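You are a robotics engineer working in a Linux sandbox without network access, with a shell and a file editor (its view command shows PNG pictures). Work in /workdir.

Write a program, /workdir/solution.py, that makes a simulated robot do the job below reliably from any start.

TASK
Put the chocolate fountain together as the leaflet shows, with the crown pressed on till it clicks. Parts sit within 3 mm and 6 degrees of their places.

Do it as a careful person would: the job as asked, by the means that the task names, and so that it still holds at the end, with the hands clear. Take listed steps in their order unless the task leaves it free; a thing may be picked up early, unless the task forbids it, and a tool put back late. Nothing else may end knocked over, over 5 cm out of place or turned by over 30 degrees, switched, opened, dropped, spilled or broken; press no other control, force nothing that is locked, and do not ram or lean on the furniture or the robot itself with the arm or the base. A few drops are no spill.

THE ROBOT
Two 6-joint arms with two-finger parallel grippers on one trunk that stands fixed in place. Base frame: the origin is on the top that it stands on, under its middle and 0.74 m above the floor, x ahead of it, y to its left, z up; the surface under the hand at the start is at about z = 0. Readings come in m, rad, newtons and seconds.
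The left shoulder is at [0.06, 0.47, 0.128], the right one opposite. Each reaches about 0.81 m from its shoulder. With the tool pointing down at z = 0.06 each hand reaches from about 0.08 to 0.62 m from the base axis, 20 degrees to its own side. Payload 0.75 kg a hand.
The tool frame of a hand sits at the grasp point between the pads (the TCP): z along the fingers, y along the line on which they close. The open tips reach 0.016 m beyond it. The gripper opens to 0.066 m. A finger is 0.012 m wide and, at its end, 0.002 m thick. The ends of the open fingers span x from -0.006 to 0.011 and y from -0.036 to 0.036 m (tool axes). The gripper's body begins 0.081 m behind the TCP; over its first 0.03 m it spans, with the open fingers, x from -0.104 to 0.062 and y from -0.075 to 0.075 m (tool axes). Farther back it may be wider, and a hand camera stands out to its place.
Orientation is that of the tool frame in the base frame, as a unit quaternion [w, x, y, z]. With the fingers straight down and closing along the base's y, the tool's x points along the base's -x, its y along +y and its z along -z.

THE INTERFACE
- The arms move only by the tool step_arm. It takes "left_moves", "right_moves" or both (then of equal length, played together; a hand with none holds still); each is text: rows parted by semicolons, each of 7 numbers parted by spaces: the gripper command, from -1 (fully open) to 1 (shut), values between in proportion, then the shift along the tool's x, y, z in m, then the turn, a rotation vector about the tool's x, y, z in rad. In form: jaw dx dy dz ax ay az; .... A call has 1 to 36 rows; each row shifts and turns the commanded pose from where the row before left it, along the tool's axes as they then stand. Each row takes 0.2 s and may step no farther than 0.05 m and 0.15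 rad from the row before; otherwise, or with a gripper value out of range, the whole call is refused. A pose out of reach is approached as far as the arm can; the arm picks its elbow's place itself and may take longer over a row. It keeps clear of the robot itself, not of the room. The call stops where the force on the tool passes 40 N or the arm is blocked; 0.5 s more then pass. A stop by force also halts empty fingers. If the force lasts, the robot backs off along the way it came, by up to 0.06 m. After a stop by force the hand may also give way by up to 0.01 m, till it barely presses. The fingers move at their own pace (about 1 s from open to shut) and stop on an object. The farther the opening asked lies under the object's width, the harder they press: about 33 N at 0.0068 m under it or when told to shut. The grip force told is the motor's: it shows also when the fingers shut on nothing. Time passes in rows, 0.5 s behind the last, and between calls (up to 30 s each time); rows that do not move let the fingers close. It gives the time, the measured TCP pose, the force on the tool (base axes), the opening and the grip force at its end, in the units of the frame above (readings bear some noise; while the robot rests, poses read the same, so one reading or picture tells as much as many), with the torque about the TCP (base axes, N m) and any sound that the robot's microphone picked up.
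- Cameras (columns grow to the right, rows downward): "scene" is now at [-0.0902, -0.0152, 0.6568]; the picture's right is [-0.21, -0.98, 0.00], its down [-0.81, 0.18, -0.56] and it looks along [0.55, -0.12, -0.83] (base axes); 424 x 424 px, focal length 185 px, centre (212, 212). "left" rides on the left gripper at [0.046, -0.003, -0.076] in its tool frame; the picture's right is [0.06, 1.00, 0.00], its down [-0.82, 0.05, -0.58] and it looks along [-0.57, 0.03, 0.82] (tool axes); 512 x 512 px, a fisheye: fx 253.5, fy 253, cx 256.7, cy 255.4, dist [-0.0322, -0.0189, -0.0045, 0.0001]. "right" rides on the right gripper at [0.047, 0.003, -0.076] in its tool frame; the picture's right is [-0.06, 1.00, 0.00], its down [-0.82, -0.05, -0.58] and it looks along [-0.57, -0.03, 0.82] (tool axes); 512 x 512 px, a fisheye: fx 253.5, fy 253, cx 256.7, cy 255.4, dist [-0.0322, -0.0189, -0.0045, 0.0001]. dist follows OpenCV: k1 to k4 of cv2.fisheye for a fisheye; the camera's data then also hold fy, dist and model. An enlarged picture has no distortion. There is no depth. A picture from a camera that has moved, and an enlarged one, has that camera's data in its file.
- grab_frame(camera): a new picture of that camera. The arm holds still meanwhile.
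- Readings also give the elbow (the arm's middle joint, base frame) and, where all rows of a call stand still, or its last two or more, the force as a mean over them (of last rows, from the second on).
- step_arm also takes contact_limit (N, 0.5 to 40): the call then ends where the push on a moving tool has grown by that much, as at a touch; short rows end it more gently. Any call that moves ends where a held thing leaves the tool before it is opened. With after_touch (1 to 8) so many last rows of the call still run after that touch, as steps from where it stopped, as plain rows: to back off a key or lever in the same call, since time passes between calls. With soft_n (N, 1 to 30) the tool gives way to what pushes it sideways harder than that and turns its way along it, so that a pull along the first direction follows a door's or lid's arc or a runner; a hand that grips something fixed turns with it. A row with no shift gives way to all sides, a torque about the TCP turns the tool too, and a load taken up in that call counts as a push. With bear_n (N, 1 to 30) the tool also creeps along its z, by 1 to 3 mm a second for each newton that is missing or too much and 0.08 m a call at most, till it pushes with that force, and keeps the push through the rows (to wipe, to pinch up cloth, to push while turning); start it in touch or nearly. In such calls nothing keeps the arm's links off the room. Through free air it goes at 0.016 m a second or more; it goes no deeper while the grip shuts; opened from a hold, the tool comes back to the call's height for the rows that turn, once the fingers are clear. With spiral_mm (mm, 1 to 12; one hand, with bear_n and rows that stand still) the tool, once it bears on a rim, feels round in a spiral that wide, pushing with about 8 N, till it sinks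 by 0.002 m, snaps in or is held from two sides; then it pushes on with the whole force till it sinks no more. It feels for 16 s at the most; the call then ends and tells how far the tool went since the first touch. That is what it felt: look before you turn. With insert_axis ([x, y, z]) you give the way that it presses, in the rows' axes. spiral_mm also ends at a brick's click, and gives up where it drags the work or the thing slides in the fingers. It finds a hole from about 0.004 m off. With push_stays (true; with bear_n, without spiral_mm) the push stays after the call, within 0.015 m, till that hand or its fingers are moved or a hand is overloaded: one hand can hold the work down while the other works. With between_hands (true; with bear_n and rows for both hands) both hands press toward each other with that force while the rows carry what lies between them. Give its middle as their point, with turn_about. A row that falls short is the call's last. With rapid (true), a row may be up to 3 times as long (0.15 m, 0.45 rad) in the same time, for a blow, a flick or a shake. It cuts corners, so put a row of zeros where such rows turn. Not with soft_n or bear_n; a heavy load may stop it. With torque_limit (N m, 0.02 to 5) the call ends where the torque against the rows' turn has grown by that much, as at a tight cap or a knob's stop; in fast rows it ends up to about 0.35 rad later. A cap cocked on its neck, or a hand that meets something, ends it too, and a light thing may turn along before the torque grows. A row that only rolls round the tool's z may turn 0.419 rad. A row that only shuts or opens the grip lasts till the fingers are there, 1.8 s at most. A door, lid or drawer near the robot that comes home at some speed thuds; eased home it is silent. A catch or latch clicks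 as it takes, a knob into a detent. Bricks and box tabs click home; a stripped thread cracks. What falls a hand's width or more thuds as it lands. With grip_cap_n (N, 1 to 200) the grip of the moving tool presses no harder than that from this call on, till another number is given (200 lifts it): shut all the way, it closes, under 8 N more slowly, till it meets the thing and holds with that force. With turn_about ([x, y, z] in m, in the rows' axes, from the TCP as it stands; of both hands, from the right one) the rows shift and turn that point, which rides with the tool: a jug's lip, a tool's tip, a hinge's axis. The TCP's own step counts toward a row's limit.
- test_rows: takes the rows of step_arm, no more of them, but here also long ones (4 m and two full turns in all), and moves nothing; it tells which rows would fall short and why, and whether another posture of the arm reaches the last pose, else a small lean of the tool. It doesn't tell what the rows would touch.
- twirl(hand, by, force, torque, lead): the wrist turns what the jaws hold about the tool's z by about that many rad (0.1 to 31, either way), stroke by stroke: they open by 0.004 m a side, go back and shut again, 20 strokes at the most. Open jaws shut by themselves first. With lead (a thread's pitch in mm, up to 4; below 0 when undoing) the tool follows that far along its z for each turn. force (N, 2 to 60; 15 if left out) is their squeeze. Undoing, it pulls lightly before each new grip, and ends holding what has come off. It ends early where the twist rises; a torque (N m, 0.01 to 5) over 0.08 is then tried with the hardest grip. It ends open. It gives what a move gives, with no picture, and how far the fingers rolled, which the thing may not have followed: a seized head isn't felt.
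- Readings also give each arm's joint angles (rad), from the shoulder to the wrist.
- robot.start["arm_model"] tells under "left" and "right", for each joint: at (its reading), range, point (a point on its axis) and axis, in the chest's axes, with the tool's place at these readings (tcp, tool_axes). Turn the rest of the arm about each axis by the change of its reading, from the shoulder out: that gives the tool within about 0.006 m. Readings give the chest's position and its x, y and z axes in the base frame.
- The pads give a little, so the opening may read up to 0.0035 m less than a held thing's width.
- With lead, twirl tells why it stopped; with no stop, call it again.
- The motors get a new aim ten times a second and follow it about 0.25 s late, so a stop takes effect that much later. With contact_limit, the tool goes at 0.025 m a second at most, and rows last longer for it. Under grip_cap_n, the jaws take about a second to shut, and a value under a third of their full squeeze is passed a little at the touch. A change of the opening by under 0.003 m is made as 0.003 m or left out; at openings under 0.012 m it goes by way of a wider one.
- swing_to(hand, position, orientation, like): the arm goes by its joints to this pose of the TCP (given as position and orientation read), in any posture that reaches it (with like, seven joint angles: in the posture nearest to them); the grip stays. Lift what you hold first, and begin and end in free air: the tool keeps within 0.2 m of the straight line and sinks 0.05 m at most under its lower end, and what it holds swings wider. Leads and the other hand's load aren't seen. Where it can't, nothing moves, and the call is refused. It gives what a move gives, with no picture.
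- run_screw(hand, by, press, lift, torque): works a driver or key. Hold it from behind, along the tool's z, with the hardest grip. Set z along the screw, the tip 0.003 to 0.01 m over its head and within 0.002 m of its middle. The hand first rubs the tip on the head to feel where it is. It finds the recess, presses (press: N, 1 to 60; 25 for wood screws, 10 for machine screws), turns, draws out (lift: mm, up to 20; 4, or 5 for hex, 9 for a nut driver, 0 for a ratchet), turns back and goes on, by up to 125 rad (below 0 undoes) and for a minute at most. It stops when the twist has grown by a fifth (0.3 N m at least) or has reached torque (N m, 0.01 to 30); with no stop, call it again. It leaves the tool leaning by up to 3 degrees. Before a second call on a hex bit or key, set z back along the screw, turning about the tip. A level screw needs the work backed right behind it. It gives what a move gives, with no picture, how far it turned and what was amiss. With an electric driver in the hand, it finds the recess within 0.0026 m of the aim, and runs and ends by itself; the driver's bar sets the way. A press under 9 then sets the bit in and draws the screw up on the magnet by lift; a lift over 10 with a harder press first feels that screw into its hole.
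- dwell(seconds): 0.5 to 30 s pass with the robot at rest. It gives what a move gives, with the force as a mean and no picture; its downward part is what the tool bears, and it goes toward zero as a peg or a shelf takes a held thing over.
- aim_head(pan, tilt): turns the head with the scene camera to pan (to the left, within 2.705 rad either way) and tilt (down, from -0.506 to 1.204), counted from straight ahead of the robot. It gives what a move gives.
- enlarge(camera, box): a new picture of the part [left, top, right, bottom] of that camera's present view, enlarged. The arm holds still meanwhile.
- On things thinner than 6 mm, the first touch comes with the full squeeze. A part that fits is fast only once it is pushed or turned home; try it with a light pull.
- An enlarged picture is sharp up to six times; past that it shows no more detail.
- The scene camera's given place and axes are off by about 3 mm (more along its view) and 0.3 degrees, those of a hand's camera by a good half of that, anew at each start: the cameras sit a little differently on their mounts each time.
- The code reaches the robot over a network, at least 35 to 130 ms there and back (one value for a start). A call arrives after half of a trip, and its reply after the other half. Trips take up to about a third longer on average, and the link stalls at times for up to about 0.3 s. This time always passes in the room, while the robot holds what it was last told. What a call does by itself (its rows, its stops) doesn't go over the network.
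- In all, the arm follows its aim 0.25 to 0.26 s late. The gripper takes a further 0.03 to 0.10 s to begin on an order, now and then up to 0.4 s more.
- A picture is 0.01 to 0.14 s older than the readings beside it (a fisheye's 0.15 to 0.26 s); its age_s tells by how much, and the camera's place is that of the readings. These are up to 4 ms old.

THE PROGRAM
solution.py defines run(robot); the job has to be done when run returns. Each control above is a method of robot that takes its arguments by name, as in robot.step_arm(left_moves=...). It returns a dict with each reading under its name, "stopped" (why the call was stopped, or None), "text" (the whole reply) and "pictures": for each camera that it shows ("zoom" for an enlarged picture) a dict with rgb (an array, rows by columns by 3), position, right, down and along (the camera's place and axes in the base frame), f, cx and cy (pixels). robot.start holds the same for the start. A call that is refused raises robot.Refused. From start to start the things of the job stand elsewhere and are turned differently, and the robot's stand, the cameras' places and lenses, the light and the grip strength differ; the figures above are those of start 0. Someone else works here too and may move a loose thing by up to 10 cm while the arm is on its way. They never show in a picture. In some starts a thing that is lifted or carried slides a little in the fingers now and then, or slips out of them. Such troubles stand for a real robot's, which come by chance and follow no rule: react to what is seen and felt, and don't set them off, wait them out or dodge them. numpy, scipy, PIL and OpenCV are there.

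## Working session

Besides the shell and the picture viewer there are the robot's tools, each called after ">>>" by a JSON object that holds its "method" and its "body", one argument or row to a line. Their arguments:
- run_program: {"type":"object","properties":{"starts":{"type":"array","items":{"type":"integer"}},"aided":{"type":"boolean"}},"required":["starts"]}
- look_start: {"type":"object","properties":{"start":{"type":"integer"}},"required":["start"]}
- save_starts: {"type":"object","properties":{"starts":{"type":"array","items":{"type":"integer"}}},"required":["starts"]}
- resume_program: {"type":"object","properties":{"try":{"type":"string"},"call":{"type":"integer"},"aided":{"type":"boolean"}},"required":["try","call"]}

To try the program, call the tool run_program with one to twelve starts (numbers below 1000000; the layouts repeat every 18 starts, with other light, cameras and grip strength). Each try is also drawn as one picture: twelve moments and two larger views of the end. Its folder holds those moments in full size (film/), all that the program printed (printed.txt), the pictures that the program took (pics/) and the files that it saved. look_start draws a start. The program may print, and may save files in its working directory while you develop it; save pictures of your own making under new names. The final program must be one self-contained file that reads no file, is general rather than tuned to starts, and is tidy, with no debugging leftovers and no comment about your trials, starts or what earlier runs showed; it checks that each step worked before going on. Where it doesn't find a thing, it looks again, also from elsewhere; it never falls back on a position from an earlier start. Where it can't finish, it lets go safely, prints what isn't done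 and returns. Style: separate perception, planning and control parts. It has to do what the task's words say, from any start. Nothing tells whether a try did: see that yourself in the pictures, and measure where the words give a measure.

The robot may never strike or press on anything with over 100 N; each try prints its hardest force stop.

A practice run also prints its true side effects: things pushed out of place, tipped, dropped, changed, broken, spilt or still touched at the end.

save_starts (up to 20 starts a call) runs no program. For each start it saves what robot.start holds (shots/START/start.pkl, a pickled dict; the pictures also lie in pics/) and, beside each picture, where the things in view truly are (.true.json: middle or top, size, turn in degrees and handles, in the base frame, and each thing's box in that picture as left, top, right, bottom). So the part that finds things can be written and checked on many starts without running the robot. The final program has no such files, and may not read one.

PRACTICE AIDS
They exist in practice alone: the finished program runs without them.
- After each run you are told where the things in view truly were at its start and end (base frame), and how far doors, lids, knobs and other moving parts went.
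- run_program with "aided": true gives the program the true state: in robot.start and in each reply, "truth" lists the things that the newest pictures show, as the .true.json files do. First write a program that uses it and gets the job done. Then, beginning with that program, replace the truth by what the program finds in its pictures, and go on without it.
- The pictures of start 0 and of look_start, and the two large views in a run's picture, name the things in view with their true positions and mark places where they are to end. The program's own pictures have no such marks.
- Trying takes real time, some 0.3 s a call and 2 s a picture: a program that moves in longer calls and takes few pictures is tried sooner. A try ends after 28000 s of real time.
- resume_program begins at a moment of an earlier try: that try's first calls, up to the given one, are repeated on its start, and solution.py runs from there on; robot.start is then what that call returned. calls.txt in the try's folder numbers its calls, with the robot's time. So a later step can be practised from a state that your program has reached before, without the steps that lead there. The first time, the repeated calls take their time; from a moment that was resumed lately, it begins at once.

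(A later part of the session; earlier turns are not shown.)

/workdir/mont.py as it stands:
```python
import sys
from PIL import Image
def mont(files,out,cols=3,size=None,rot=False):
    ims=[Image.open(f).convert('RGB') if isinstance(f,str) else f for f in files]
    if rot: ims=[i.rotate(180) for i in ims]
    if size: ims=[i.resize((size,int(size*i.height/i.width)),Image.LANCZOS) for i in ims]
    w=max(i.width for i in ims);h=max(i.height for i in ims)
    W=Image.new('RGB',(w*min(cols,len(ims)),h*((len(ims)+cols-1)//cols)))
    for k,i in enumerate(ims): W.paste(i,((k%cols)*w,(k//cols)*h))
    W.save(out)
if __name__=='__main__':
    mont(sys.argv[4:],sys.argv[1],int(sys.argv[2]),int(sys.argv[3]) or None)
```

>>> {"method": "run_program", "body": {
  "starts": [1,3,4,5,6,8],
  "aided": true
}}

```text
start 1: the program ran to its end; ended at 1216 s after 769 calls; force stops 0; side effects: none; picture: runs/014_start1/film.png
truly, at the start (base frame, m): fountain base middle [0.252, -0.061, 0.052], turned -180.0 degrees; basin middle [0.31, 0.143, 0.018], turned -92.0 degrees; auger middle [0.431, -0.254, 0.098], turned -61.0 degrees; tower middle [0.497, -0.437, 0.083], turned 45.0 degrees; large tier middle [0.24, -0.273, 0.018], turned -20.0 degrees; middle tier middle [0.227, -0.485, 0.018], turned 167.0 degrees; small tier middle [0.509, -0.093, 0.018], turned -115.0 degrees; auger guide middle [0.459, 0.218, 0.017], turned -176.0 degrees; crown middle [0.253, 0.317, 0.011], turned -39.0 degrees; drying peg middle [0.431, -0.254, 0.015], turned -61.0 degrees; leaflet middle [0.621, 0.235, 0.133], turned -81.0 degrees
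truly, at the end (base frame, m): fountain base middle [0.252, -0.061, 0.052], turned -180.0 degrees; basin middle [0.251, -0.062, 0.092], turned -73.0 degrees; auger middle [0.252, -0.061, 0.171], turned -1.0 degrees; tower middle [0.251, -0.062, 0.16], turned 32.0 degrees; large tier middle [0.251, -0.062, 0.125], turned -80.0 degrees; middle tier middle [0.251, -0.062, 0.161], turned 88.0 degrees; small tier middle [0.251, -0.062, 0.197], turned -144.0 degrees; auger guide middle [0.251, -0.062, 0.255], turned 93.0 degrees; crown middle [0.251, -0.062, 0.246], turned -20.0 degrees
The fountain is put together.
[55] SETBACK the left arm stopped short: stopped in row 5 (left hand): the held thing left the tool; the comma
[555] SOUND heard: snap
[659] SETBACK the guide catches
[769] END t 1763 cpu 303

start 3: the program ran to its end; ended at 941 s after 546 calls; force stops 0; side effects: none; picture: runs/014_start3/film.png
truly, at the start (base frame, m): fountain base middle [0.223, 0.04, 0.052], turned -95.0 degrees; basin middle [0.147, 0.286, 0.018], turned 107.0 degrees; auger middle [0.403, -0.094, 0.098], turned -91.0 degrees; tower middle [0.423, -0.231, 0.083], turned -144.0 degrees; large tier middle [0.147, -0.186, 0.018], turned -128.0 degrees; middle tier middle [0.313, -0.391, 0.018], turned 150.0 degrees; small tier middle [0.367, 0.23, 0.018], turned 18.0 degrees; auger guide middle [0.43, 0.435, 0.017], turned 166.0 degrees; crown middle [0.333, 0.37, 0.011], turned -159.0 degrees; leaflet middle [0.57, 0.32, 0.133], turned -90.0 degrees; drying peg middle [0.403, -0.094, 0.015], turned -91.0 degrees
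truly, at the end (base frame, m): fountain base middle [0.223, 0.04, 0.052], turned -95.0 degrees; basin middle [0.222, 0.041, 0.092], turned -13.0 degrees; auger middle [0.223, 0.041, 0.171], turned -95.0 degrees; tower middle [0.222, 0.041, 0.16], turned 178.0 degrees; large tier middle [0.222, 0.041, 0.125], turned -161.0 degrees; middle tier middle [0.222, 0.041, 0.161], turned 124.0 degrees; small tier middle [0.222, 0.041, 0.197], turned 79.0 degrees; auger guide middle [0.222, 0.041, 0.255], turned 47.0 degrees; crown middle [0.222, 0.041, 0.246], turned 59.0 degrees; leaflet middle [0.57, 0.32, 0.133], turned -90.0 degrees
The fountain is put together.
[486] SOUND heard: snap
[546] END t 1311 cpu 251

start 4: the program ran to its end; ended at 1016 s after 591 calls; force stops 0; side effects: none; picture: runs/014_start4/film.png
truly, at the start (base frame, m): fountain base middle [0.31, 0.091, 0.052], turned -91.0 degrees; basin middle [0.296, 0.319, 0.018], turned 175.0 degrees; auger middle [0.55, -0.009, 0.098], turned -111.0 degrees; tower middle [0.372, -0.064, 0.083], turned 170.0 degrees; large tier middle [0.183, -0.142, 0.018], turned -161.0 degrees; middle tier middle [0.214, -0.358, 0.018], turned -127.0 degrees; small tier middle [0.473, 0.273, 0.018], turned 156.0 degrees; auger guide middle [0.308, 0.517, 0.017], turned -91.0 degrees; crown middle [0.456, 0.541, 0.011], turned -165.0 degrees; leaflet middle [0.668, 0.363, 0.133], turned -89.0 degrees; drying peg middle [0.55, -0.009, 0.015], turned -111.0 degrees
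truly, at the end (base frame, m): fountain base middle [0.31, 0.091, 0.052], turned -91.0 degrees; basin middle [0.31, 0.091, 0.092], turned 163.0 degrees; auger middle [0.31, 0.091, 0.171], turned -91.0 degrees; tower middle [0.31, 0.091, 0.16], turned 109.0 degrees; large tier middle [0.31, 0.091, 0.125], turned 87.0 degrees; middle tier middle [0.31, 0.091, 0.161], turned 173.0 degrees; small tier middle [0.31, 0.091, 0.197], turned -136.0 degrees; auger guide middle [0.31, 0.091, 0.255], turned 138.0 degrees; crown middle [0.31, 0.091, 0.246], turned 66.0 degrees
The fountain is put together.
[243] SETBACK the large tier is not where it was
[533] SOUND heard: snap
[591] END t 1380 cpu 266

start 5: the program ran to its end; ended at 1028 s after 596 calls; force stops 0; side effects: none; picture: runs/014_start5/film.png
truly, at the start (base frame, m): fountain base middle [0.26, -0.096, 0.052], turned 96.0 degrees; basin middle [0.285, 0.112, 0.018], turned -92.0 degrees; auger middle [0.542, -0.24, 0.098], turned -88.0 degrees; tower middle [0.445, -0.115, 0.083], turned 70.0 degrees; large tier middle [0.21, -0.324, 0.018], turned 168.0 degrees; middle tier middle [0.483, -0.388, 0.018], turned 18.0 degrees; small tier middle [0.454, 0.015, 0.018], turned 12.0 degrees; auger guide middle [0.37, 0.284, 0.017], turned -43.0 degrees; crown middle [0.481, 0.188, 0.011], turned 116.0 degrees; drying peg middle [0.542, -0.24, 0.015], turned -88.0 degrees; leaflet middle [0.67, 0.17, 0.133], turned -90.0 degrees
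truly, at the end (base frame, m): fountain base middle [0.26, -0.096, 0.052], turned 96.0 degrees; basin middle [0.26, -0.096, 0.092], turned -76.0 degrees; auger middle [0.26, -0.096, 0.171], turned -80.0 degrees; tower middle [0.262, -0.095, 0.16], turned 73.0 degrees; large tier middle [0.262, -0.096, 0.125], turned 107.0 degrees; middle tier middle [0.262, -0.095, 0.161], turned 5.0 degrees; small tier middle [0.262, -0.095, 0.197], turned -16.0 degrees; auger guide middle [0.261, -0.095, 0.255], turned 153.0 degrees; crown middle [0.262, -0.095, 0.246], turned -36.0 degrees
The fountain is put together.
[253] SETBACK the right arm stopped short: stopped in row 7 (right hand): the held thing left the tool; the co
[533] SOUND heard: snap
[596] END t 1426 cpu 264

start 6: the program ran to its end; ended at 1143 s after 645 calls; force stops 0; side effects: none; picture: runs/014_start6/film.png
truly, at the start (base frame, m): fountain base middle [0.209, -0.041, 0.052], turned -90.0 degrees; basin middle [0.125, 0.227, 0.018], turned -127.0 degrees; auger middle [0.438, -0.201, 0.098], turned -77.0 degrees; tower middle [0.447, -0.313, 0.083], turned 138.0 degrees; large tier middle [0.269, -0.237, 0.018], turned -90.0 degrees; middle tier middle [0.305, -0.432, 0.018], turned -57.0 degrees; small tier middle [0.393, -0.022, 0.018], turned -159.0 degrees; auger guide middle [0.355, 0.437, 0.017], turned -164.0 degrees; crown middle [0.314, 0.228, 0.011], turned -174.0 degrees; drying peg middle [0.438, -0.201, 0.015], turned -77.0 degrees; leaflet middle [0.612, 0.247, 0.133], turned -89.0 degrees
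truly, at the end (base frame, m): fountain base middle [0.209, -0.041, 0.052], turned -90.0 degrees; basin middle [0.209, -0.04, 0.092], turned -176.0 degrees; tower middle [0.21, -0.04, 0.16], turned -51.0 degrees; large tier middle [0.21, -0.04, 0.125], turned -146.0 degrees; middle tier middle [0.21, -0.04, 0.161], turned 117.0 degrees; small tier middle [0.21, -0.04, 0.197], turned 144.0 degrees; auger guide middle [0.21, -0.04, 0.255], turned 37.0 degrees; crown middle [0.21, -0.04, 0.246], turned 61.0 degrees
The fountain is put together.
[254] SETBACK the right arm stopped short: stopped in row 6 (right hand): the held thing left the tool; the co
[288] SETBACK the right arm stopped short: stopped in row 6 (right hand): the held thing left the tool; the co
[379] SETBACK the middle tier is not where it was
[576] SOUND heard: snap
[645] END t 1512 cpu 295

start 8: the program ran to its end; ended at 975 s after 548 calls; force stops 0; side effects: none; picture: runs/014_start8/film.png
truly, at the start (base frame, m): fountain base middle [0.215, -0.056, 0.052], turned -95.0 degrees; basin middle [0.172, 0.152, 0.018], turned 175.0 degrees; auger middle [0.301, -0.215, 0.098], turned -82.0 degrees; tower middle [0.382, -0.091, 0.083], turned -7.0 degrees; large tier middle [0.078, -0.243, 0.018], turned 81.0 degrees; middle tier middle [0.548, -0.309, 0.018], turned 155.0 degrees; small tier middle [0.371, 0.01, 0.018], turned 0.0 degrees; auger guide middle [0.323, 0.219, 0.017], turned 44.0 degrees; crown middle [0.187, 0.321, 0.011], turned -122.0 degrees; drying peg middle [0.301, -0.215, 0.015], turned -82.0 degrees; leaflet middle [0.52, 0.288, 0.133], turned -96.0 degrees
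truly, at the end (base frame, m): fountain base middle [0.215, -0.056, 0.052], turned -95.0 degrees; basin middle [0.215, -0.055, 0.092], turned -176.0 degrees; auger middle [0.216, -0.055, 0.171], turned -94.0 degrees; tower middle [0.216, -0.055, 0.16], turned -19.0 degrees; large tier middle [0.216, -0.055, 0.125], turned 160.0 degrees; middle tier middle [0.216, -0.055, 0.161], turned -65.0 degrees; small tier middle [0.216, -0.055, 0.197], turned -68.0 degrees; auger guide middle [0.216, -0.055, 0.255], turned -60.0 degrees; crown middle [0.216, -0.055, 0.246], turned 99.0 degrees; leaflet middle [0.52, 0.288, 0.133], turned -96.0 degrees
The fountain is put together.
[481] SOUND heard: snap
[548] END t 1383 cpu 285
```

```bash
cd /workdir; cp -r src src_014; for s in 1 3 4 5 6 8; do echo "#### $s"; grep "SETBACK\|RESULT\|== press\|SEARCH\|== inspect" runs/014_start$s/trace.txt | cut -c1-150; done
```

```text
#### 1
[55] SETBACK the left arm stopped short: stopped in row 5 (left hand): the held thing left the tool; the commanded pose is now the measured one
[75] SEARCH scene basin [ 0.15 -0.1   0.55  0.3 ] True [331.12 119.66   0.1 ] lean 0 on None cpu 2
[131] RESULT basin [-0.13 -0.46 -0.11] lean 0.0 [0.074, 0.109] [0.252, -0.062, 0.092] 0
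[192] RESULT auger [ 0.16  0.28 -0.44] lean 0.2 [0.087, 0.255] [0.252, -0.061, 0.171] 0
[278] RESULT tower [-0.   -0.51 -0.35] lean 0.2 [0.077, 0.243] [0.251, -0.062, 0.16] 0
[353] RESULT large tier [ 0.35 -0.43  0.16] lean 0.2 [0.107, 0.142] [0.251, -0.062, 0.125] 0
[425] RESULT middle tier [-0.16 -0.21  0.03] lean 0.3 [0.143, 0.178] [0.251, -0.062, 0.161] 0
[486] RESULT small tier [-0.02 -0.06 -0.06] lean 0.0 [0.179, 0.214] [0.251, -0.061, 0.197] 0
[539] RESULT crown [-0.02  0.4   1.06] lean 0.1 [0.236, 0.258] [0.251, -0.061, 0.247] 0
[539] == press crown right tilt 15 bearing 40 t 1136
[558] RESULT pressed [ -0.06   0.25 159.55] lean 0.0 [0.235, 0.257] [0.251, -0.061, 0.246] 0
[659] SETBACK the guide catches
[678] == inspect crown True [ 0.35 -0.01  0.18]
[686] SEARCH scene guide [ 0.2 -0.2  0.6  0.2] True [395.18  -4.69  -0.  ] lean 0 on None cpu 7
[765] RESULT guide [ 0.6  -0.34 -0.46] lean 0.2 [0.238, 0.272] [0.251, -0.062, 0.255] 0
[769] == inspect guide True [ 0.65 -0.36  0.18]
#### 3
[87] RESULT basin [-0.54 -0.29  0.1 ] lean 0.1 [0.074, 0.109] [0.222, 0.04, 0.092] 0
[150] RESULT auger [-0.36 -0.28 -0.31] lean 0.1 [0.087, 0.255] [0.222, 0.04, 0.171] 0
[233] RESULT tower [-0.08 -0.02 -0.32] lean 0.1 [0.077, 0.243] [0.222, 0.041, 0.16] 0
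[305] RESULT large tier [ 0.55 -0.48  0.19] lean 0.4 [0.107, 0.143] [0.222, 0.039, 0.125] 0
[367] RESULT middle tier [-0.17  0.08  0.06] lean 0.2 [0.143, 0.178] [0.222, 0.041, 0.161] 0
[418] RESULT small tier [ 0.08  0.01 -0.13] lean 0.1 [0.179, 0.214] [0.223, 0.041, 0.197] 0
[470] RESULT crown [-0.15 -1.18  1.67] lean 0.1 [0.236, 0.258] [0.223, 0.041, 0.247] 0
[470] == press crown left tilt 15 bearing 70 t 1095
[489] RESULT pressed [ -0.02   0.33 159.81] lean 0.1 [0.235, 0.257] [0.222, 0.041, 0.246] 0
[542] RESULT guide [-0.13 -0.03 -0.49] lean 0.2 [0.238, 0.272] [0.222, 0.041, 0.255] 0
[546] == inspect guide True [ 0.19 -0.38  0.16]
#### 4
[89] RESULT basin [-0.36 -0.19  0.01] lean 0.0 [0.074, 0.109] [0.31, 0.091, 0.092] 0
[145] RESULT auger [-0.1   0.4  -0.31] lean 0.1 [0.087, 0.255] [0.31, 0.091, 0.171] 0
[233] RESULT tower [ 0.74 -0.39 -0.29] lean 0.1 [0.077, 0.243] [0.311, 0.091, 0.16] 0
[243] SETBACK the large tier is not where it was
[249] == inspect tower True [ 0.79 -0.29  0.04]
[262] SEARCH scene large tier [-0.01 -0.34  0.39  0.06] True [  85.66 -139.62    0.  ] lean 0 on None cpu 2
[329] RESULT large tier [-0.35  0.43  0.23] lean 0.2 [0.107, 0.143] [0.311, 0.091, 0.125] 0
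[395] RESULT middle tier [-0.34  0.21  0.06] lean 0.4 [0.143, 0.179] [0.311, 0.092, 0.161] 0
[449] RESULT small tier [-0.03  0.05 -0.11] lean 0.0 [0.179, 0.214] [0.311, 0.091, 0.197] 0
[515] RESULT crown [-0.03  0.12  1.06] lean 0.1 [0.236, 0.258] [0.31, 0.091, 0.247] 0
[515] == press crown left tilt 15 bearing 70 t 1182
[536] RESULT pressed [ -0.14   0.08 159.69] lean 0.1 [0.235, 0.257] [0.31, 0.091, 0.246] 0
[587] RESULT guide [ 0.1   0.22 -0.49] lean 0.4 [0.238, 0.272] [0.31, 0.091, 0.255] 0
[591] == inspect guide True [ 0.22 -0.36  0.36]
#### 5
[92] RESULT basin [-0.25  0.49 -0.  ] lean 0.1 [0.074, 0.109] [0.26, -0.095, 0.092] 0
[151] RESULT auger [-0.05  0.2  -0.39] lean 0.1 [0.087, 0.255] [0.26, -0.095, 0.171] 0
[236] RESULT tower [-0.06 -1.2  -0.41] lean 0.1 [0.077, 0.243] [0.26, -0.097, 0.16] 0
[253] SETBACK the right arm stopped short: stopped in row 7 (right hand): the held thing left the tool; the commanded pose is now the measured one
[261] == inspect tower True [ 1.06 -0.41  0.11]
[274] SEARCH scene large tier [ 0.01 -0.53  0.41 -0.13] True [ 211.34 -322.74   -0.02] lean 0 on None cpu 3
[341] RESULT large tier [-0.07 -0.22  0.21] lean 0.2 [0.107, 0.142] [0.261, -0.097, 0.125] 0
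[402] RESULT middle tier [0.05 0.57 0.1 ] lean 0.3 [0.143, 0.179] [0.262, -0.095, 0.161] 0
[458] RESULT small tier [-0.03  0.14 -0.01] lean 0.1 [0.179, 0.214] [0.261, -0.095, 0.197] 0
[514] RESULT crown [-2.   -0.88  1.6 ] lean 0.0 [0.236, 0.258] [0.261, -0.095, 0.247] 0
[514] == press crown right tilt 15 bearing 210 t 1198
[536] RESULT pressed [ -0.36  -0.12 159.83] lean 0.0 [0.235, 0.257] [0.262, -0.095, 0.246] 0
[592] RESULT guide [ 0.23 -0.13 -0.46] lean 0.3 [0.238, 0.272] [0.261, -0.095, 0.255] 0
[596] == inspect guide True [ 0.18 -0.38  0.31]
#### 6
[90] RESULT basin [ 0.09 -0.35 -0.07] lean 0.1 [0.074, 0.109] [0.209, -0.041, 0.092] 0
[146] RESULT auger [ 0.09  0.06 -0.51] lean 0.2 [0.087, 0.255] [0.209, -0.041, 0.171] 0
[231] RESULT tower [-0.05  0.54 -0.4 ] lean 0.0 [0.077, 0.243] [0.209, -0.04, 0.16] 0
[254] SETBACK the right arm stopped short: stopped in row 6 (right hand): the held thing left the tool; the commanded pose is now the measured one
[262] == inspect tower True [ 0.55 -0.33  0.04]
[275] SEARCH scene large tier [ 0.07 -0.44  0.47 -0.04] True [ 264.53 -240.79   -0.03] lean 0 on None cpu 3
[288] SETBACK the right arm stopped short: stopped in row 6 (right hand): the held thing left the tool; the commanded pose is now the measured one
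[296] == inspect tower True [ 0.57 -0.3   0.04]
[309] SEARCH scene large tier [ 0.06 -0.44  0.46 -0.04] True [ 264.   -242.12   -0.03] lean 0 on None cpu 3
[369] RESULT large tier [-0.21 -0.15  0.1 ] lean 0.1 [0.107, 0.142] [0.21, -0.04, 0.125] 0
[379] SETBACK the middle tier is not where it was
[382] == inspect large tier True [0.25 0.02 0.13]
[394] SEARCH scene middle tier [ 0.1  -0.63  0.5  -0.23] True [ 336.13 -517.8    -0.04] lean 0 on None cpu 1
[451] RESULT middle tier [ 0.04 -0.03 -0.03] lean 0.1 [0.143, 0.178] [0.21, -0.04, 0.161] 0
[506] RESULT small tier [ 0.01  0.07 -0.08] lean 0.0 [0.179, 0.214] [0.21, -0.04, 0.197] 0
[556] RESULT crown [0.19 0.12 1.18] lean 0.1 [0.236, 0.258] [0.21, -0.04, 0.247] 0
[556] == press crown right tilt 15 bearing 200 t 1287
[579] RESULT pressed [  0.18   0.26 159.68] lean 0.0 [0.235, 0.257] [0.21, -0.04, 0.246] 0
[640] RESULT guide [ 0.3  -0.39 -0.49] lean 0.2 [0.238, 0.272] [0.21, -0.04, 0.255] 0
[645] == inspect guide True [ 0.37 -0.39  0.18]
#### 8
[88] RESULT basin [-0.81  0.75  0.97] lean 0.3 [0.074, 0.109] [0.215, -0.055, 0.092] 0
[138] RESULT auger [-0.07  0.3  -0.34] lean 0.2 [0.087, 0.255] [0.215, -0.055, 0.171] 0
[220] RESULT tower [-0.6   0.4   0.09] lean 0.2 [0.077, 0.243] [0.216, -0.055, 0.16] 0
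[292] RESULT large tier [ 0.61 -0.1   0.16] lean 0.2 [0.107, 0.142] [0.217, -0.055, 0.125] 0
[363] RESULT middle tier [ 0.02  0.13 -0.01] lean 0.1 [0.143, 0.178] [0.216, -0.055, 0.161] 0
[415] RESULT small tier [-0.01  0.1  -0.08] lean 0.1 [0.179, 0.214] [0.216, -0.055, 0.197] 0
[465] RESULT crown [ 0.3  -0.1   1.04] lean 0.1 [0.236, 0.258] [0.216, -0.055, 0.247] 0
[465] == press crown right tilt 15 bearing 200 t 1156
[484] RESULT pressed [  0.19  -0.18 159.65] lean 0.1 [0.235, 0.257] [0.216, -0.055, 0.246] 0
[543] RESULT guide [ 0.23  0.66 -0.47] lean 0.5 [0.238, 0.272] [0.216, -0.055, 0.255] 0
[548] == inspect guide True [ 0.62 -0.32  0.34]
```

View /workdir/runs/014_start1/film.png

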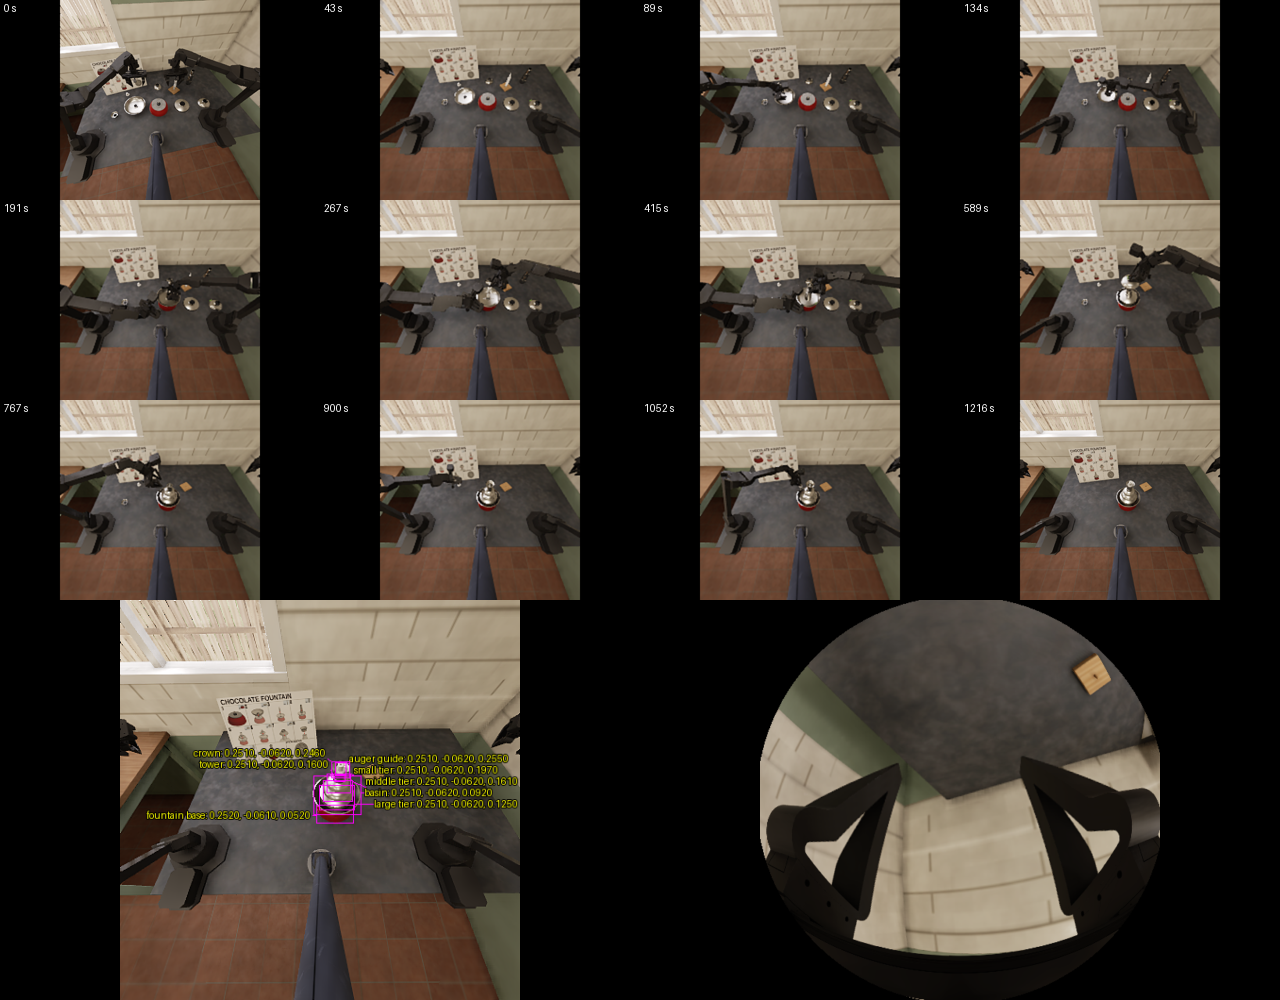

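```bash
cd /workdir; awk -F'[][]' '$2>=566 && $2<=662' runs/014_start1/trace.txt | grep -v "  fit\|  move" | cut -c1-140 | head -90
```

```text
[576]     jaw left 0 0.0163 31.9
[576] == lift guide  t 1220
[578]     hold [-0.46  0.14  0.28] [-0.2  -0.3   0.14] gap 0.0163
[578] == carry guide  t 1223
[580]     hold [0.57 0.18 1.77] [-0.14 -1.42  0.1 ] gap 0.0163
[581]     hold [0.52 0.18 1.84] [-0.14 -1.4   0.1 ] gap 0.0163
[582]   OBS guide True off [-1.25  0.69 44.92 -1.89 -0.09 -0.44] sd [0.27 0.2  0.29 0.29 0.37] on lean 0.2
[582] == watch guide  t 1236
[583]     jaw right 0.066 0.0658 0.0
[584] == insert guide  t 1245
[585]     hold [0.66 0.17 1.51] [-0.09 -1.44  0.06] gap 0.0163
[587]   OBS guide True off [-1.59  1.26 45.49 -1.68 -0.07 -0.44] sd [0.19 0.17 0.16 0.22 0.25] on lean 0.2
[590]    stroke 36.8 [-1.17  0.64 32.67  0.82  0.43 -1.1 ]
[591]    stroke 26.6 [ 0.26 -0.01 26.19  0.02 -0.25 -0.92]
[592]    stroke 20.5 [-0.17 -1.77 20.57 -0.35  0.02 -0.54]
[593]     hold [0.7  0.16 1.56] [-0.07 -1.46  0.05] gap 0.0163
[595]   OBS guide True off [-1.11 -2.38 21.27 -0.32  0.05 -0.42] sd [0.15 0.14 0.14 0.22 0.24] on lean 0.2
[597]    stroke 13.0 [-0.18  1.24 12.51  0.27 -0.13 -0.22]
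[598]     hold [0.65 0.17 1.85] [-0.04 -1.26  0.03] gap 0.0163
[598]   GATE guide 17.0 True
[599]     hold [0.57 0.17 1.98] [-0.05 -1.29  0.04] gap 0.0163
[601]   OBS guide True off [ 0.75  2.1  13.36  0.29  0.06 -0.16] sd [0.43 0.64 0.3  0.29 0.31] on lean 0.2
[605]    stroke 3.7 [ 0.3  -2.46  7.44 -0.64 -0.21 -1.41]
[606]    stroke 3.7 [ 0.59 -0.9   7.55 -0.56 -0.19 -1.09]
[607]    stroke 3.7 [ 0.27  0.01  7.82 -0.57  0.02 -0.98]
[608]    stroke 3.7 [-0.09  0.25  7.8  -0.31 -0.01 -1.38]
[608]   GATE guide 7.7 False
[609]     hold [0.76 0.18 1.59] [-0.03 -1.41  0.02] gap 0.0163
[611]   OBS guide True off [-2.23 -1.75  7.64 -0.31 -0.11 -1.24] sd [0.16 0.14 0.14 0.23 0.27] on lean 0.2
[613]    stroke 3.7 [ 0.52 -0.5   6.29 -0.22  0.01 -0.56]
[614]    stroke 3.7 [ 0.3   0.19  6.87 -0.08  0.22 -0.44]
[615]    stroke 3.7 [-0.72  0.05  6.43 -0.14  0.06 -1.24]
[616]    stroke 3.7 [ 0.03 -0.45  6.07 -0.14 -0.   -0.89]
[616]   GATE guide 7.7 False
[617]     hold [0.77 0.17 1.74] [-0.06 -1.4   0.04] gap 0.0163
[619]   OBS guide True off [ 1.31  0.88  5.71 -0.1  -0.15 -3.76] sd [0.45 0.64 0.31 0.3  0.33] on lean 0.4
[621]    stroke 3.7 [-0.22 -0.84  6.48 -0.21  0.1   1.89]
[622]    stroke 3.7 [-0.2   0.09  6.57 -0.   -0.25  1.24]
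[623]    stroke 3.7 [ 0.16 -1.88  6.43 -0.6  -0.24  1.71]
[624]    stroke 3.7 [-0.51  0.52  6.6  -0.14  0.08  2.06]
[624]   GATE guide 7.7 False
[625]     hold [0.81 0.16 1.8 ] [-0.03 -1.37  0.02] gap 0.0163
[627]   OBS guide True off [-2.32 -2.45  7.88 -0.31  0.12  8.13] sd [0.17 0.15 0.14 0.24 0.27] on lean 0.4
[631]     hold [0.85 0.14 1.85] [-0.01 -1.42  0.01] gap 0.0163
[633]   OBS guide True off [-0.07 -0.25 11.65 -0.14  0.02  0.47] sd [0.47 0.62 0.3  0.29 0.33] on lean 0.1
[634]    stroke 3.7 [ 1.07 -0.37  6.4   0.01  0.05  0.34]
[635]    stroke 3.7 [-0.17 -0.93  6.37 -0.06 -0.06 -0.29]
[636]    stroke 3.7 [-0.2  -0.97  6.36 -0.14 -0.03 -0.47]
[637]    stroke 3.7 [ 0.06 -1.13  6.57 -0.06 -0.11 -0.44]
[637]   GATE guide 7.7 False
[638]     hold [0.89 0.15 2.03] [ 0.01 -1.44 -0.01] gap 0.0163
[640]   OBS guide True off [-2.69 -2.31  7.73 -0.1  -0.18 -9.31] sd [0.16 0.14 0.14 0.23 0.27] on lean 0.1
[644]     hold [0.87 0.17 2.16] [ 0.02 -1.32 -0.02] gap 0.0163
[646]   OBS guide True off [ 0.71 -0.14 12.5  -0.2  -0.12  0.41] sd [0.37 0.67 0.3  0.3  0.31] on lean 0.1
[647]    stroke 3.7 [0.31 0.63 6.59 0.07 0.2  0.09]
[648]    stroke 3.7 [-0.36  1.05  6.67  0.28  0.01 -0.6 ]
[649]    stroke 3.7 [ 0.39 -0.16  7.11 -0.05 -0.11 -0.32]
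[650]    stroke 3.7 [-0.17  0.42  6.57  0.06  0.31 -0.1 ]
[650]   GATE guide 7.7 False
[651]     hold [0.98 0.16 2.19] [ 0.01 -1.38 -0.01] gap 0.0163
[653]   OBS guide True off [-1.58 -1.68  7.78 -0.06  0.26 11.94] sd [0.16 0.14 0.14 0.23 0.26] on lean 0.2
[656]    stroke 3.7 [ 0.38 -0.9   6.1  -0.07 -0.01 -1.16]
[657]    stroke 3.7 [ 0.21  0.62  6.59  0.11 -0.04 -1.23]
[658]    stroke 3.7 [ 0.01  0.15  7.29  0.03 -0.21 -1.51]
[659]    stroke 3.7 [ 0.78 -0.07  8.03  0.01 -0.29 -1.23]
[659]   GATE guide 7.7 False
[659] SETBACK the guide catches
[659] == abandon guide  t 1495
[659] == set_aside guide  t 1495
[661]    stroke 20.0 [ 1.41 -1.4  19.07  0.07 -0.01 -0.62]
[662]    stroke 32.5 [ 0.97  0.85 33.28 -0.05 -0.1  -0.73]
```

```bash
cd /workdir; for s in 1 3 4 5 6 8; do echo "## $s"; grep "PUSH" runs/014_start$s/trace.txt | cut -c1-170 | sed 's/dq \[[^]]*\]//' ; done
```

```text
## 1
[552]   PUSH -5.0  d [-0.26  0.17 -0.1 ] F [-2.87, -6.71, -1.76] T [0.07, -0.07, -0.06] gap 0.0286
[553]   PUSH -10.0  d [-0.14  0.24 -0.4 ] F [-1.82, -3.97, 5.28] T [0.06, -0.03, -0.07] gap 0.0286
[554]   PUSH -15.0  d [ 0.14  0.47 -0.5 ] F [0.04, -1.08, 14.74] T [0.04, -0.01, 0.05] gap 0.0286
[555]   PUSH -20.0  d [ 0.28  0.06 -1.6 ] F [-1.21, -4.02, 14.77] T [0.14, -0.01, 0.01] gap 0.0286
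## 3
[482]   PUSH -5.0  d [-0.11 -0.05 -0.1 ] F [-3.03, 6.81, -1.71] T [-0.09, -0.08, 0.04] gap 0.0288
[483]   PUSH -10.0  d [-0.14 -0.03 -0.3 ] F [-0.42, -0.29, 7.44] T [0.1, 0.03, 0.03] gap 0.0288
[484]   PUSH -15.0  d [ 0.06 -0.43 -0.5 ] F [-0.78, 1.06, 12.16] T [0.14, -0.06, 0.0] gap 0.0288
[485]   PUSH -20.0  d [ 0.17 -0.26 -1.19] F [-1.44, 3.12, 16.57] T [-0.03, -0.18, 0.1] gap 0.0288
[486]   PUSH -25.0  d [ 0.26 -0.11 -1.49] F [-2.16, 3.54, 21.44] T [0.02, -0.15, 0.04] gap 0.0288
## 4
[529]   PUSH -5.0  d [ 0.24  0.01 -0.2 ] F [-0.74, 0.64, 3.14] T [0.07, 0.13, -0.02] gap 0.0289
[530]   PUSH -10.0  d [ 0.23  0.16 -0.5 ] F [-1.85, 1.83, 6.84] T [-0.03, -0.15, 0.06] gap 0.0289
[531]   PUSH -15.0  d [ 0.03  0.36 -0.6 ] F [-1.99, 2.76, 11.8] T [-0.07, -0.07, 0.01] gap 0.0289
[532]   PUSH -20.0  d [ 0.01  0.3  -1.3 ] F [-2.82, 3.65, 14.54] T [-0.12, -0.08, -0.02] gap 0.0289
[533]   PUSH -25.0  d [-0.11 -0.18 -1.7 ] F [-3.4, 3.68, 18.8] T [0.04, -0.05, 0.03] gap 0.0289
## 5
[529]   PUSH -5.0  d [ 0.12 -0.13  0.  ] F [0.9, 0.44, 2.39] T [0.08, -0.02, 0.09] gap 0.029
[530]   PUSH -10.0  d [-0.21 -0.45 -0.3 ] F [-1.39, -3.43, 5.0] T [0.05, -0.09, -0.01] gap 0.029
[531]   PUSH -15.0  d [-0.13 -0.34 -0.4 ] F [-1.88, -3.79, 10.24] T [0.0, -0.09, -0.06] gap 0.029
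[532]   PUSH -20.0  d [-0.03 -0.52 -0.7 ] F [-0.95, -0.49, 15.72] T [0.0, 0.02, -0.03] gap 0.029
[533]   PUSH -25.0  d [ 0.5  -0.37 -1.6 ] F [-0.83, -1.63, 20.86] T [-0.08, -0.08, 0.01] gap 0.0291
## 6
[573]   PUSH -5.0  d [ 0.13  0.02 -0.  ] F [-0.2, -1.43, 2.71] T [-0.13, 0.0, 0.02] gap 0.0287
[574]   PUSH -10.0  d [ 0.35 -0.01 -0.3 ] F [-0.83, -3.74, 5.58] T [0.18, 0.01, 0.07] gap 0.0287
[575]   PUSH -15.0  d [ 0.5 -0.1 -1.2] F [-0.82, -3.39, 11.32] T [-0.08, 0.04, 0.04] gap 0.0287
[576]   PUSH -20.0  d [ 0.81  0.27 -1.5 ] F [-0.52, -3.25, 16.12] T [0.06, -0.12, 0.02] gap 0.0288
## 8
[478]   PUSH -5.0  d [ 0.05 -0.91 -1.1 ] F [-0.26, -2.36, 0.37] T [0.03, 0.05, 0.04] gap 0.0286
[479]   PUSH -10.0  d [-0.28 -1.   -1.59] F [-1.98, -5.04, 2.89] T [0.11, 0.0, 0.04] gap 0.0286
[480]   PUSH -15.0  d [-0.28 -0.9  -2.09] F [-1.42, -0.41, 11.28] T [-0.14, -0.07, -0.1] gap 0.0286
[481]   PUSH -20.0  d [-0.44 -0.56 -2.8 ] F [-0.58, -0.99, 16.99] T [-0.12, 0.11, -0.04] gap 0.0286
```

```bash
cd /workdir; awk -F'[][]' '$2>=585 && $2<=619' runs/014_start1/trace.txt | grep "  fit\|OBS" | cut -c1-150 | grep -v "basin\|base"; cd runs/014_start1; python ../../mont.py ../../pics/m.png 3 520 o_0593* o_0594* o_0595* o_0599* o_0600* o_0601* o_0609* o_0610* o_0611*
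```

```text
[585]       fit left crown  sup 0.64 len 1620 share 0.84 surprise 1.8 scale 4.7 [0.34 0.63 0.82 0.02 0.1  0.  ]
[585]       fit left guide  sup 0.56 len 1525 share 0.80 surprise 1.4 scale 5.5 [ 0.63 -0.06 -0.52 -0.05 -0.01  0.01]
[585]       fit left auger  sup 0.62 len 410 share 0.76 surprise 0.5 scale 3.8 [-0.07  0.01 -0.16  0.05  0.07  0.13]
[585]       fit left tower  sup 0.31 len 145 share 0.18 surprise 0.8 scale 3.7 [-0.01 -0.02  0.14  0.02  0.   -0.01]
[585]       fit left small tier  none 
[586]       fit scene crown  sup 0.56 len 1070 share 0.88 surprise 1.9 scale 2.3 [-0.8  -0.    0.16 -0.07 -0.14 -0.01]
[586]       fit scene small tier  sup 0.56 len 790 share 0.68 surprise 1.0 scale 2.2 [ 0.31 -0.06 -0.15 -0.05  0.12  0.01]
[586]       fit scene guide  sup 0.69 len 420 share 0.44 surprise 3.0 scale 2.6 [-0.89  0.24  0.86 -0.03 -0.01 -0.01]
[586]       fit scene auger  sup 0.73 len 250 share 0.23 surprise 0.2 scale 2.1 [ 0.01 -0.01  0.02 -0.02  0.    0.01]
[586]       fit scene tower  sup 0.47 len 130 share 0.11 surprise 0.2 scale 2.0 [ 0.    0.01  0.04 -0.01  0.    0.01]
[586]       fit scene middle tier  sup 0.78 len 110 share 0.10 surprise 0.4 scale 2.0 [ 0.04 -0.04 -0.11 -0.03  0.02 -0.  ]
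[586]       fit scene large tier  sup 0.79 len 105 share 0.13 surprise 0.2 scale 1.9 [ 0.02 -0.06 -0.02 -0.03 -0.01 -0.  ]
[587]       fit right crown  sup 0.65 len 1310 share 0.96 surprise 1.2 scale 3.9 [-2.59 -0.44  0.27 -0.    0.06  0.02]
[587]       fit right guide  sup 0.55 len 1205 share 0.85 surprise 1.6 scale 4.1 [-0.69  0.46 -0.13  0.09  0.22 -0.01]
[587]       fit right tower  sup 0.71 len 110 share 0.15 surprise 0.8 scale 3.5 [ 0.2   0.49 -0.09  0.05  0.01  0.  ]
[587]       fit right auger  sup 0.73 len 120 share 0.22 surprise 0.4 scale 3.5 [ 0.01  0.04  0.09 -0.01 -0.01  0.01]
[587]       fit right small tier  sup 0.65 len 80 share 0.30 surprise 1.0 scale 3.6 [-0.09  0.27  0.14  0.05 -0.02 -0.01]
[587]   OBS guide True off [-1.59  1.26 45.49 -1.68 -0.07 -0.44] sd [0.19 0.17 0.16 0.22 0.25] on lean 0.2
[593]       fit left crown  sup 0.67 len 1660 share 0.68 surprise 0.6 scale 4.8 [ 0.53  0.45 -0.18  0.09  0.01 -0.  ]
[593]       fit left guide  sup 0.57 len 1430 share 0.80 surprise 1.4 scale 5.2 [ 0.7  -0.01 -0.49 -0.05 -0.24  0.01]
[593]       fit left small tier  sup 0.43 len 650 share 0.43 surprise 1.7 scale 4.1 [ 0.27 -0.49 -0.52  0.03  0.17 -0.01]
[593]       fit left auger  sup 0.63 len 275 share 0.32 surprise 0.5 scale 3.8 [ 0.03 -0.05 -0.19 -0.05  0.04 -0.01]
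[593]       fit left tower  sup 0.52 len 140 share 0.13 surprise 0.8 scale 3.7 [-0.21 -0.01  0.08 -0.    0.04  0.02]
[594]       fit scene small tier  sup 0.57 len 970 share 0.72 surprise 0.8 scale 2.2 [ 0.37 -0.11 -0.23 -0.03 -0.05  0.  ]
[594]       fit scene crown  sup 0.57 len 785 share 0.64 surprise 1.5 scale 2.3 [-0.48  0.12  0.1  -0.05 -0.1  -0.  ]
[594]       fit scene guide  sup 0.65 len 385 share 0.42 surprise 2.1 scale 2.5 [-0.66  0.14  0.66 -0.05 -0.03  0.01]
[594]       fit scene large tier  sup 0.80 len 210 share 0.15 surprise 0.7 scale 1.9 [ 0.26 -0.06 -0.02 -0.02 -0.08  0.  ]
[594]       fit scene middle tier  sup 0.81 len 185 share 0.14 surprise 0.5 scale 2.0 [ 0.15  0.12 -0.12 -0.    0.06 -0.  ]
[594]       fit scene auger  sup 0.45 len 150 share 0.10 surprise 0.3 scale 2.1 [ 0.02  0.01  0.04 -0.03  0.01  0.  ]
[594]       fit scene tower  sup 0.54 len 80 share 0.05 surprise 0.2 scale 2.0 [-0.03 -0.02  0.03  0.   -0.   -0.  ]
[595]       fit right guide  sup 0.53 len 1365 share 0.76 surprise 1.9 scale 4.5 [-0.51  0.77 -0.52 -0.14  0.22 -0.  ]
[595]       fit right crown  sup 0.56 len 1340 share 0.87 surprise 2.7 scale 4.4 [-0.92 -0.48  0.46 -0.09  0.01 -0.05]
[595]       fit right small tier  sup 0.75 len 1130 share 0.76 surprise 2.8 scale 4.1 [ 0.28  0.97  0.02 -0.11  0.02 -0.01]
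[595]       fit right tower  sup 0.73 len 150 share 0.11 surprise 0.4 scale 4.0 [ 0.08  0.1  -0.04 -0.   -0.    0.01]
[595]       fit right auger  sup 0.41 len 95 share 0.08 surprise 0.5 scale 4.0 [ 0.02 -0.   -0.11  0.01 -0.01  0.  ]
[595]   OBS guide True off [-1.11 -2.38 21.27 -0.32  0.05 -0.42] sd [0.15 0.14 0.14 0.22 0.24] on lean 0.2
[598]       fit left guide  sup 0.62 len 1520 share 0.80 surprise 1.0 scale 5.5 [ 0.66  0.02 -0.43 -0.   -0.06  0.  ]
[599]       fit left crown  sup 0.62 len 1505 share 0.55 surprise 1.8 scale 5.1 [ 0.15  0.72  1.08  0.12 -0.04 -0.01]
[599]       fit left guide  sup 0.63 len 1505 share 0.80 surprise 0.4 scale 5.5 [ 0.2   0.01 -0.13  0.01 -0.03  0.  ]
[599]       fit left small tier  sup 0.48 len 1005 share 0.55 surprise 1.8 scale 4.3 [ 0.19 -0.46 -0.41  0.11  0.14 -0.  ]
[599]       fit left auger  sup 0.59 len 125 share 0.12 surprise 0.7 scale 4.0 [-0.05  0.01 -0.11 -0.11 -0.15  0.  ]
[599]       fit left tower  sup 0.53 len 110 share 0.09 surprise 0.7 scale 3.9 [-0.14 -0.02  0.03 -0.    0.02 -0.  ]
[600]       fit scene small tier  sup 0.57 len 980 share 0.72 surprise 1.0 scale 2.2 [ 0.3  -0.06 -0.51 -0.02  0.01  0.  ]
[600]       fit scene crown  sup 0.51 len 720 share 0.59 surprise 1.3 scale 2.3 [-0.4   0.02  0.16 -0.04 -0.07 -0.  ]
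[600]       fit scene crown LEAP sup 0.54 len 720 share 0.59 surprise 1.4 scale 2.4 [-1.82  0.76  2.09 -0.47  0.1  -0.  ]
[600]       fit scene guide  sup 0.55 len 365 share 0.40 surprise 4.4 scale 2.4 [-1.05  0.36  1.32 -0.12 -0.05 -0.01]
[600]       fit scene large tier  sup 0.77 len 270 share 0.17 surprise 0.5 scale 1.9 [ 0.21  0.08 -0.18 -0.01 -0.03  0.  ]
[600]       fit scene middle tier  sup 0.75 len 225 share 0.16 surprise 0.5 scale 2.0 [ 0.13  0.11 -0.13 -0.03 -0.02  0.  ]
[600]       fit scene tower  none 
[601]       fit right small tier  sup 0.76 len 1355 share 0.79 surprise 1.5 scale 4.2 [ 0.    0.52 -0.2  -0.12 -0.01  0.02]
[601]       fit right guide  sup 0.54 len 1360 share 0.76 surprise 4.3 scale 4.5 [-0.44 -0.09  1.25 -0.14  0.05 -0.02]
[601]       fit right crown  sup 0.54 len 1165 share 0.74 surprise 3.2 scale 4.5 [-0.74 -0.3  -0.19  0.03 -0.05 -0.02]
[601]       fit right crown LEAP sup 0.65 len 1170 share 0.74 surprise 1.4 scale 4.5 [-2.13 -0.58  0.16 -0.12  0.12 -0.  ]
[601]       fit right tower  sup 0.78 len 145 share 0.09 surprise 0.3 scale 4.1 [ 0.09  0.07 -0.04 -0.   -0.    0.  ]
[601]   OBS guide True off [ 0.75  2.1  13.36  0.29  0.06 -0.16] sd [0.43 0.64 0.3  0.29 0.31] on lean 0.2
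[609]       fit left guide  sup 0.61 len 1420 share 0.80 surprise 1.8 scale 5.2 [ 0.77 -0.01 -0.74  0.04 -0.13  0.  ]
[609]       fit left crown  sup 0.64 len 1375 share 0.52 surprise 2.2 scale 5.0 [ 1.83  1.53  1.05  0.22 -0.04  0.  ]
[609]       fit left small tier  sup 0.42 len 1000 share 0.53 surprise 2.9 scale 4.2 [-0.07 -1.49 -0.35  0.16  0.09  0.  ]
[609]       fit left tower  sup 0.48 len 100 share 0.07 surprise 0.6 scale 3.8 [ 0.05  0.08  0.02 -0.02  0.02  0.  ]
[610]       fit scene small tier  sup 0.57 len 980 share 0.72 surprise 0.8 scale 2.2 [ 0.34 -0.05 -0.43 -0.    0.01  0.  ]
[610]       fit scene crown  sup 0.53 len 610 share 0.50 surprise 0.8 scale 2.3 [-0.31  0.04  0.15 -0.05 -0.01 -0.  ]
[610]       fit scene crown LEAP sup 0.59 len 630 share 0.51 surprise 1.0 scale 2.3 [-1.44  0.26  1.37 -0.87  0.55  0.  ]
[610]       fit scene guide  sup 0.64 len 370 share 0.41 surprise 2.5 scale 2.4 [-0.74  0.17  0.76 -0.04 -0.02  0.02]
[610]       fit scene large tier  sup 0.80 len 295 share 0.18 surprise 0.9 scale 1.9 [ 0.32  0.01 -0.23 -0.03 -0.03  0.01]
[610]       fit scene middle tier  sup 0.73 len 250 share 0.18 surprise 0.8 scale 2.0 [ 0.19  0.03 -0.24 -0.05 -0.06  0.  ]
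[611]       fit right small tier  sup 0.73 len 1400 share 0.80 surprise 2.3 scale 4.1 [ 0.29  0.7  -0.69 -0.14 -0.   -0.  ]
[611]       fit right crown  sup 0.57 len 1150 share 0.75 surprise 2.7 scale 4.3 [-0.92 -0.31  0.29 -0.   -0.13 -0.04]
[611]       fit right guide  sup 0.61 len 865 share 0.49 surprise 2.1 scale 4.5 [-0.55  0.04 -0.04 -0.01  0.22 -0.13]
[611]       fit right tower  sup 0.70 len 150 share 0.09 surprise 0.6 scale 4.0 [ 0.11  0.04 -0.05  0.    0.    0.04]
[611]   OBS guide True off [-2.23 -1.75  7.64 -0.31 -0.11 -1.24] sd [0.16 0.14 0.14 0.23 0.27] on lean 0.2
[617]       fit left guide  sup 0.62 len 1450 share 0.80 surprise 1.8 scale 5.2 [ 0.94  0.06 -0.61  0.06 -0.26  0.01]
[617]       fit left crown  sup 0.63 len 1295 share 0.49 surprise 1.3 scale 5.1 [-0.57  0.54  1.08  0.15 -0.06  0.  ]
[617]       fit left small tier  sup 0.43 len 1095 share 0.57 surprise 2.4 scale 4.2 [ 0.35 -0.6  -0.73  0.18  0.12  0.02]
[617]       fit left tower  sup 0.56 len 100 share 0.07 surprise 0.3 scale 3.8 [-0.01  0.07  0.05  0.   -0.   -0.  ]
[618]       fit scene small tier  sup 0.58 len 965 share 0.71 surprise 1.0 scale 2.2 [ 0.32 -0.21 -0.46 -0.   -0.02  0.  ]
[618]       fit scene crown  sup 0.59 len 640 share 0.52 surprise 1.8 scale 2.3 [-0.5  -0.16  0.14 -0.01 -0.08 -0.02]
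[618]       fit scene guide  sup 0.66 len 365 share 0.41 surprise 2.3 scale 2.4 [-0.72  0.14  0.69 -0.04 -0.    0.02]
[618]       fit scene large tier  sup 0.80 len 310 share 0.19 surprise 0.5 scale 1.9 [ 0.11  0.2  -0.26  0.02  0.02  0.  ]
[618]       fit scene middle tier  sup 0.72 len 250 share 0.18 surprise 0.4 scale 2.0 [ 0.07  0.15 -0.21 -0.03  0.01  0.  ]
[619]       fit right small tier  sup 0.73 len 1425 share 0.80 surprise 1.7 scale 4.1 [ 0.25  0.59 -0.37 -0.08 -0.02  0.01]
[619]       fit right crown  sup 0.52 len 1140 share 0.73 surprise 2.8 scale 4.4 [-0.92 -0.33  0.3  -0.   -0.17 -0.04]
[619]       fit right crown LEAP sup 0.63 len 1155 share 0.73 surprise 1.5 scale 4.4 [-2.18 -0.62  0.76 -0.01 -0.19 -0.  ]
[619]       fit right guide  sup 0.64 len 835 share 0.48 surprise 1.7 scale 4.4 [-0.51 -0.01  0.21 -0.03  0.29 -0.  ]
[619]       fit right tower  sup 0.79 len 150 share 0.09 surprise 0.9 scale 4.0 [ 0.1  -0.01 -0.05  0.02  0.01  0.04]
[619]   OBS guide True off [ 1.31  0.88  5.71 -0.1  -0.15 -3.76] sd [0.45 0.64 0.31 0.3  0.33] on lean 0.4
```

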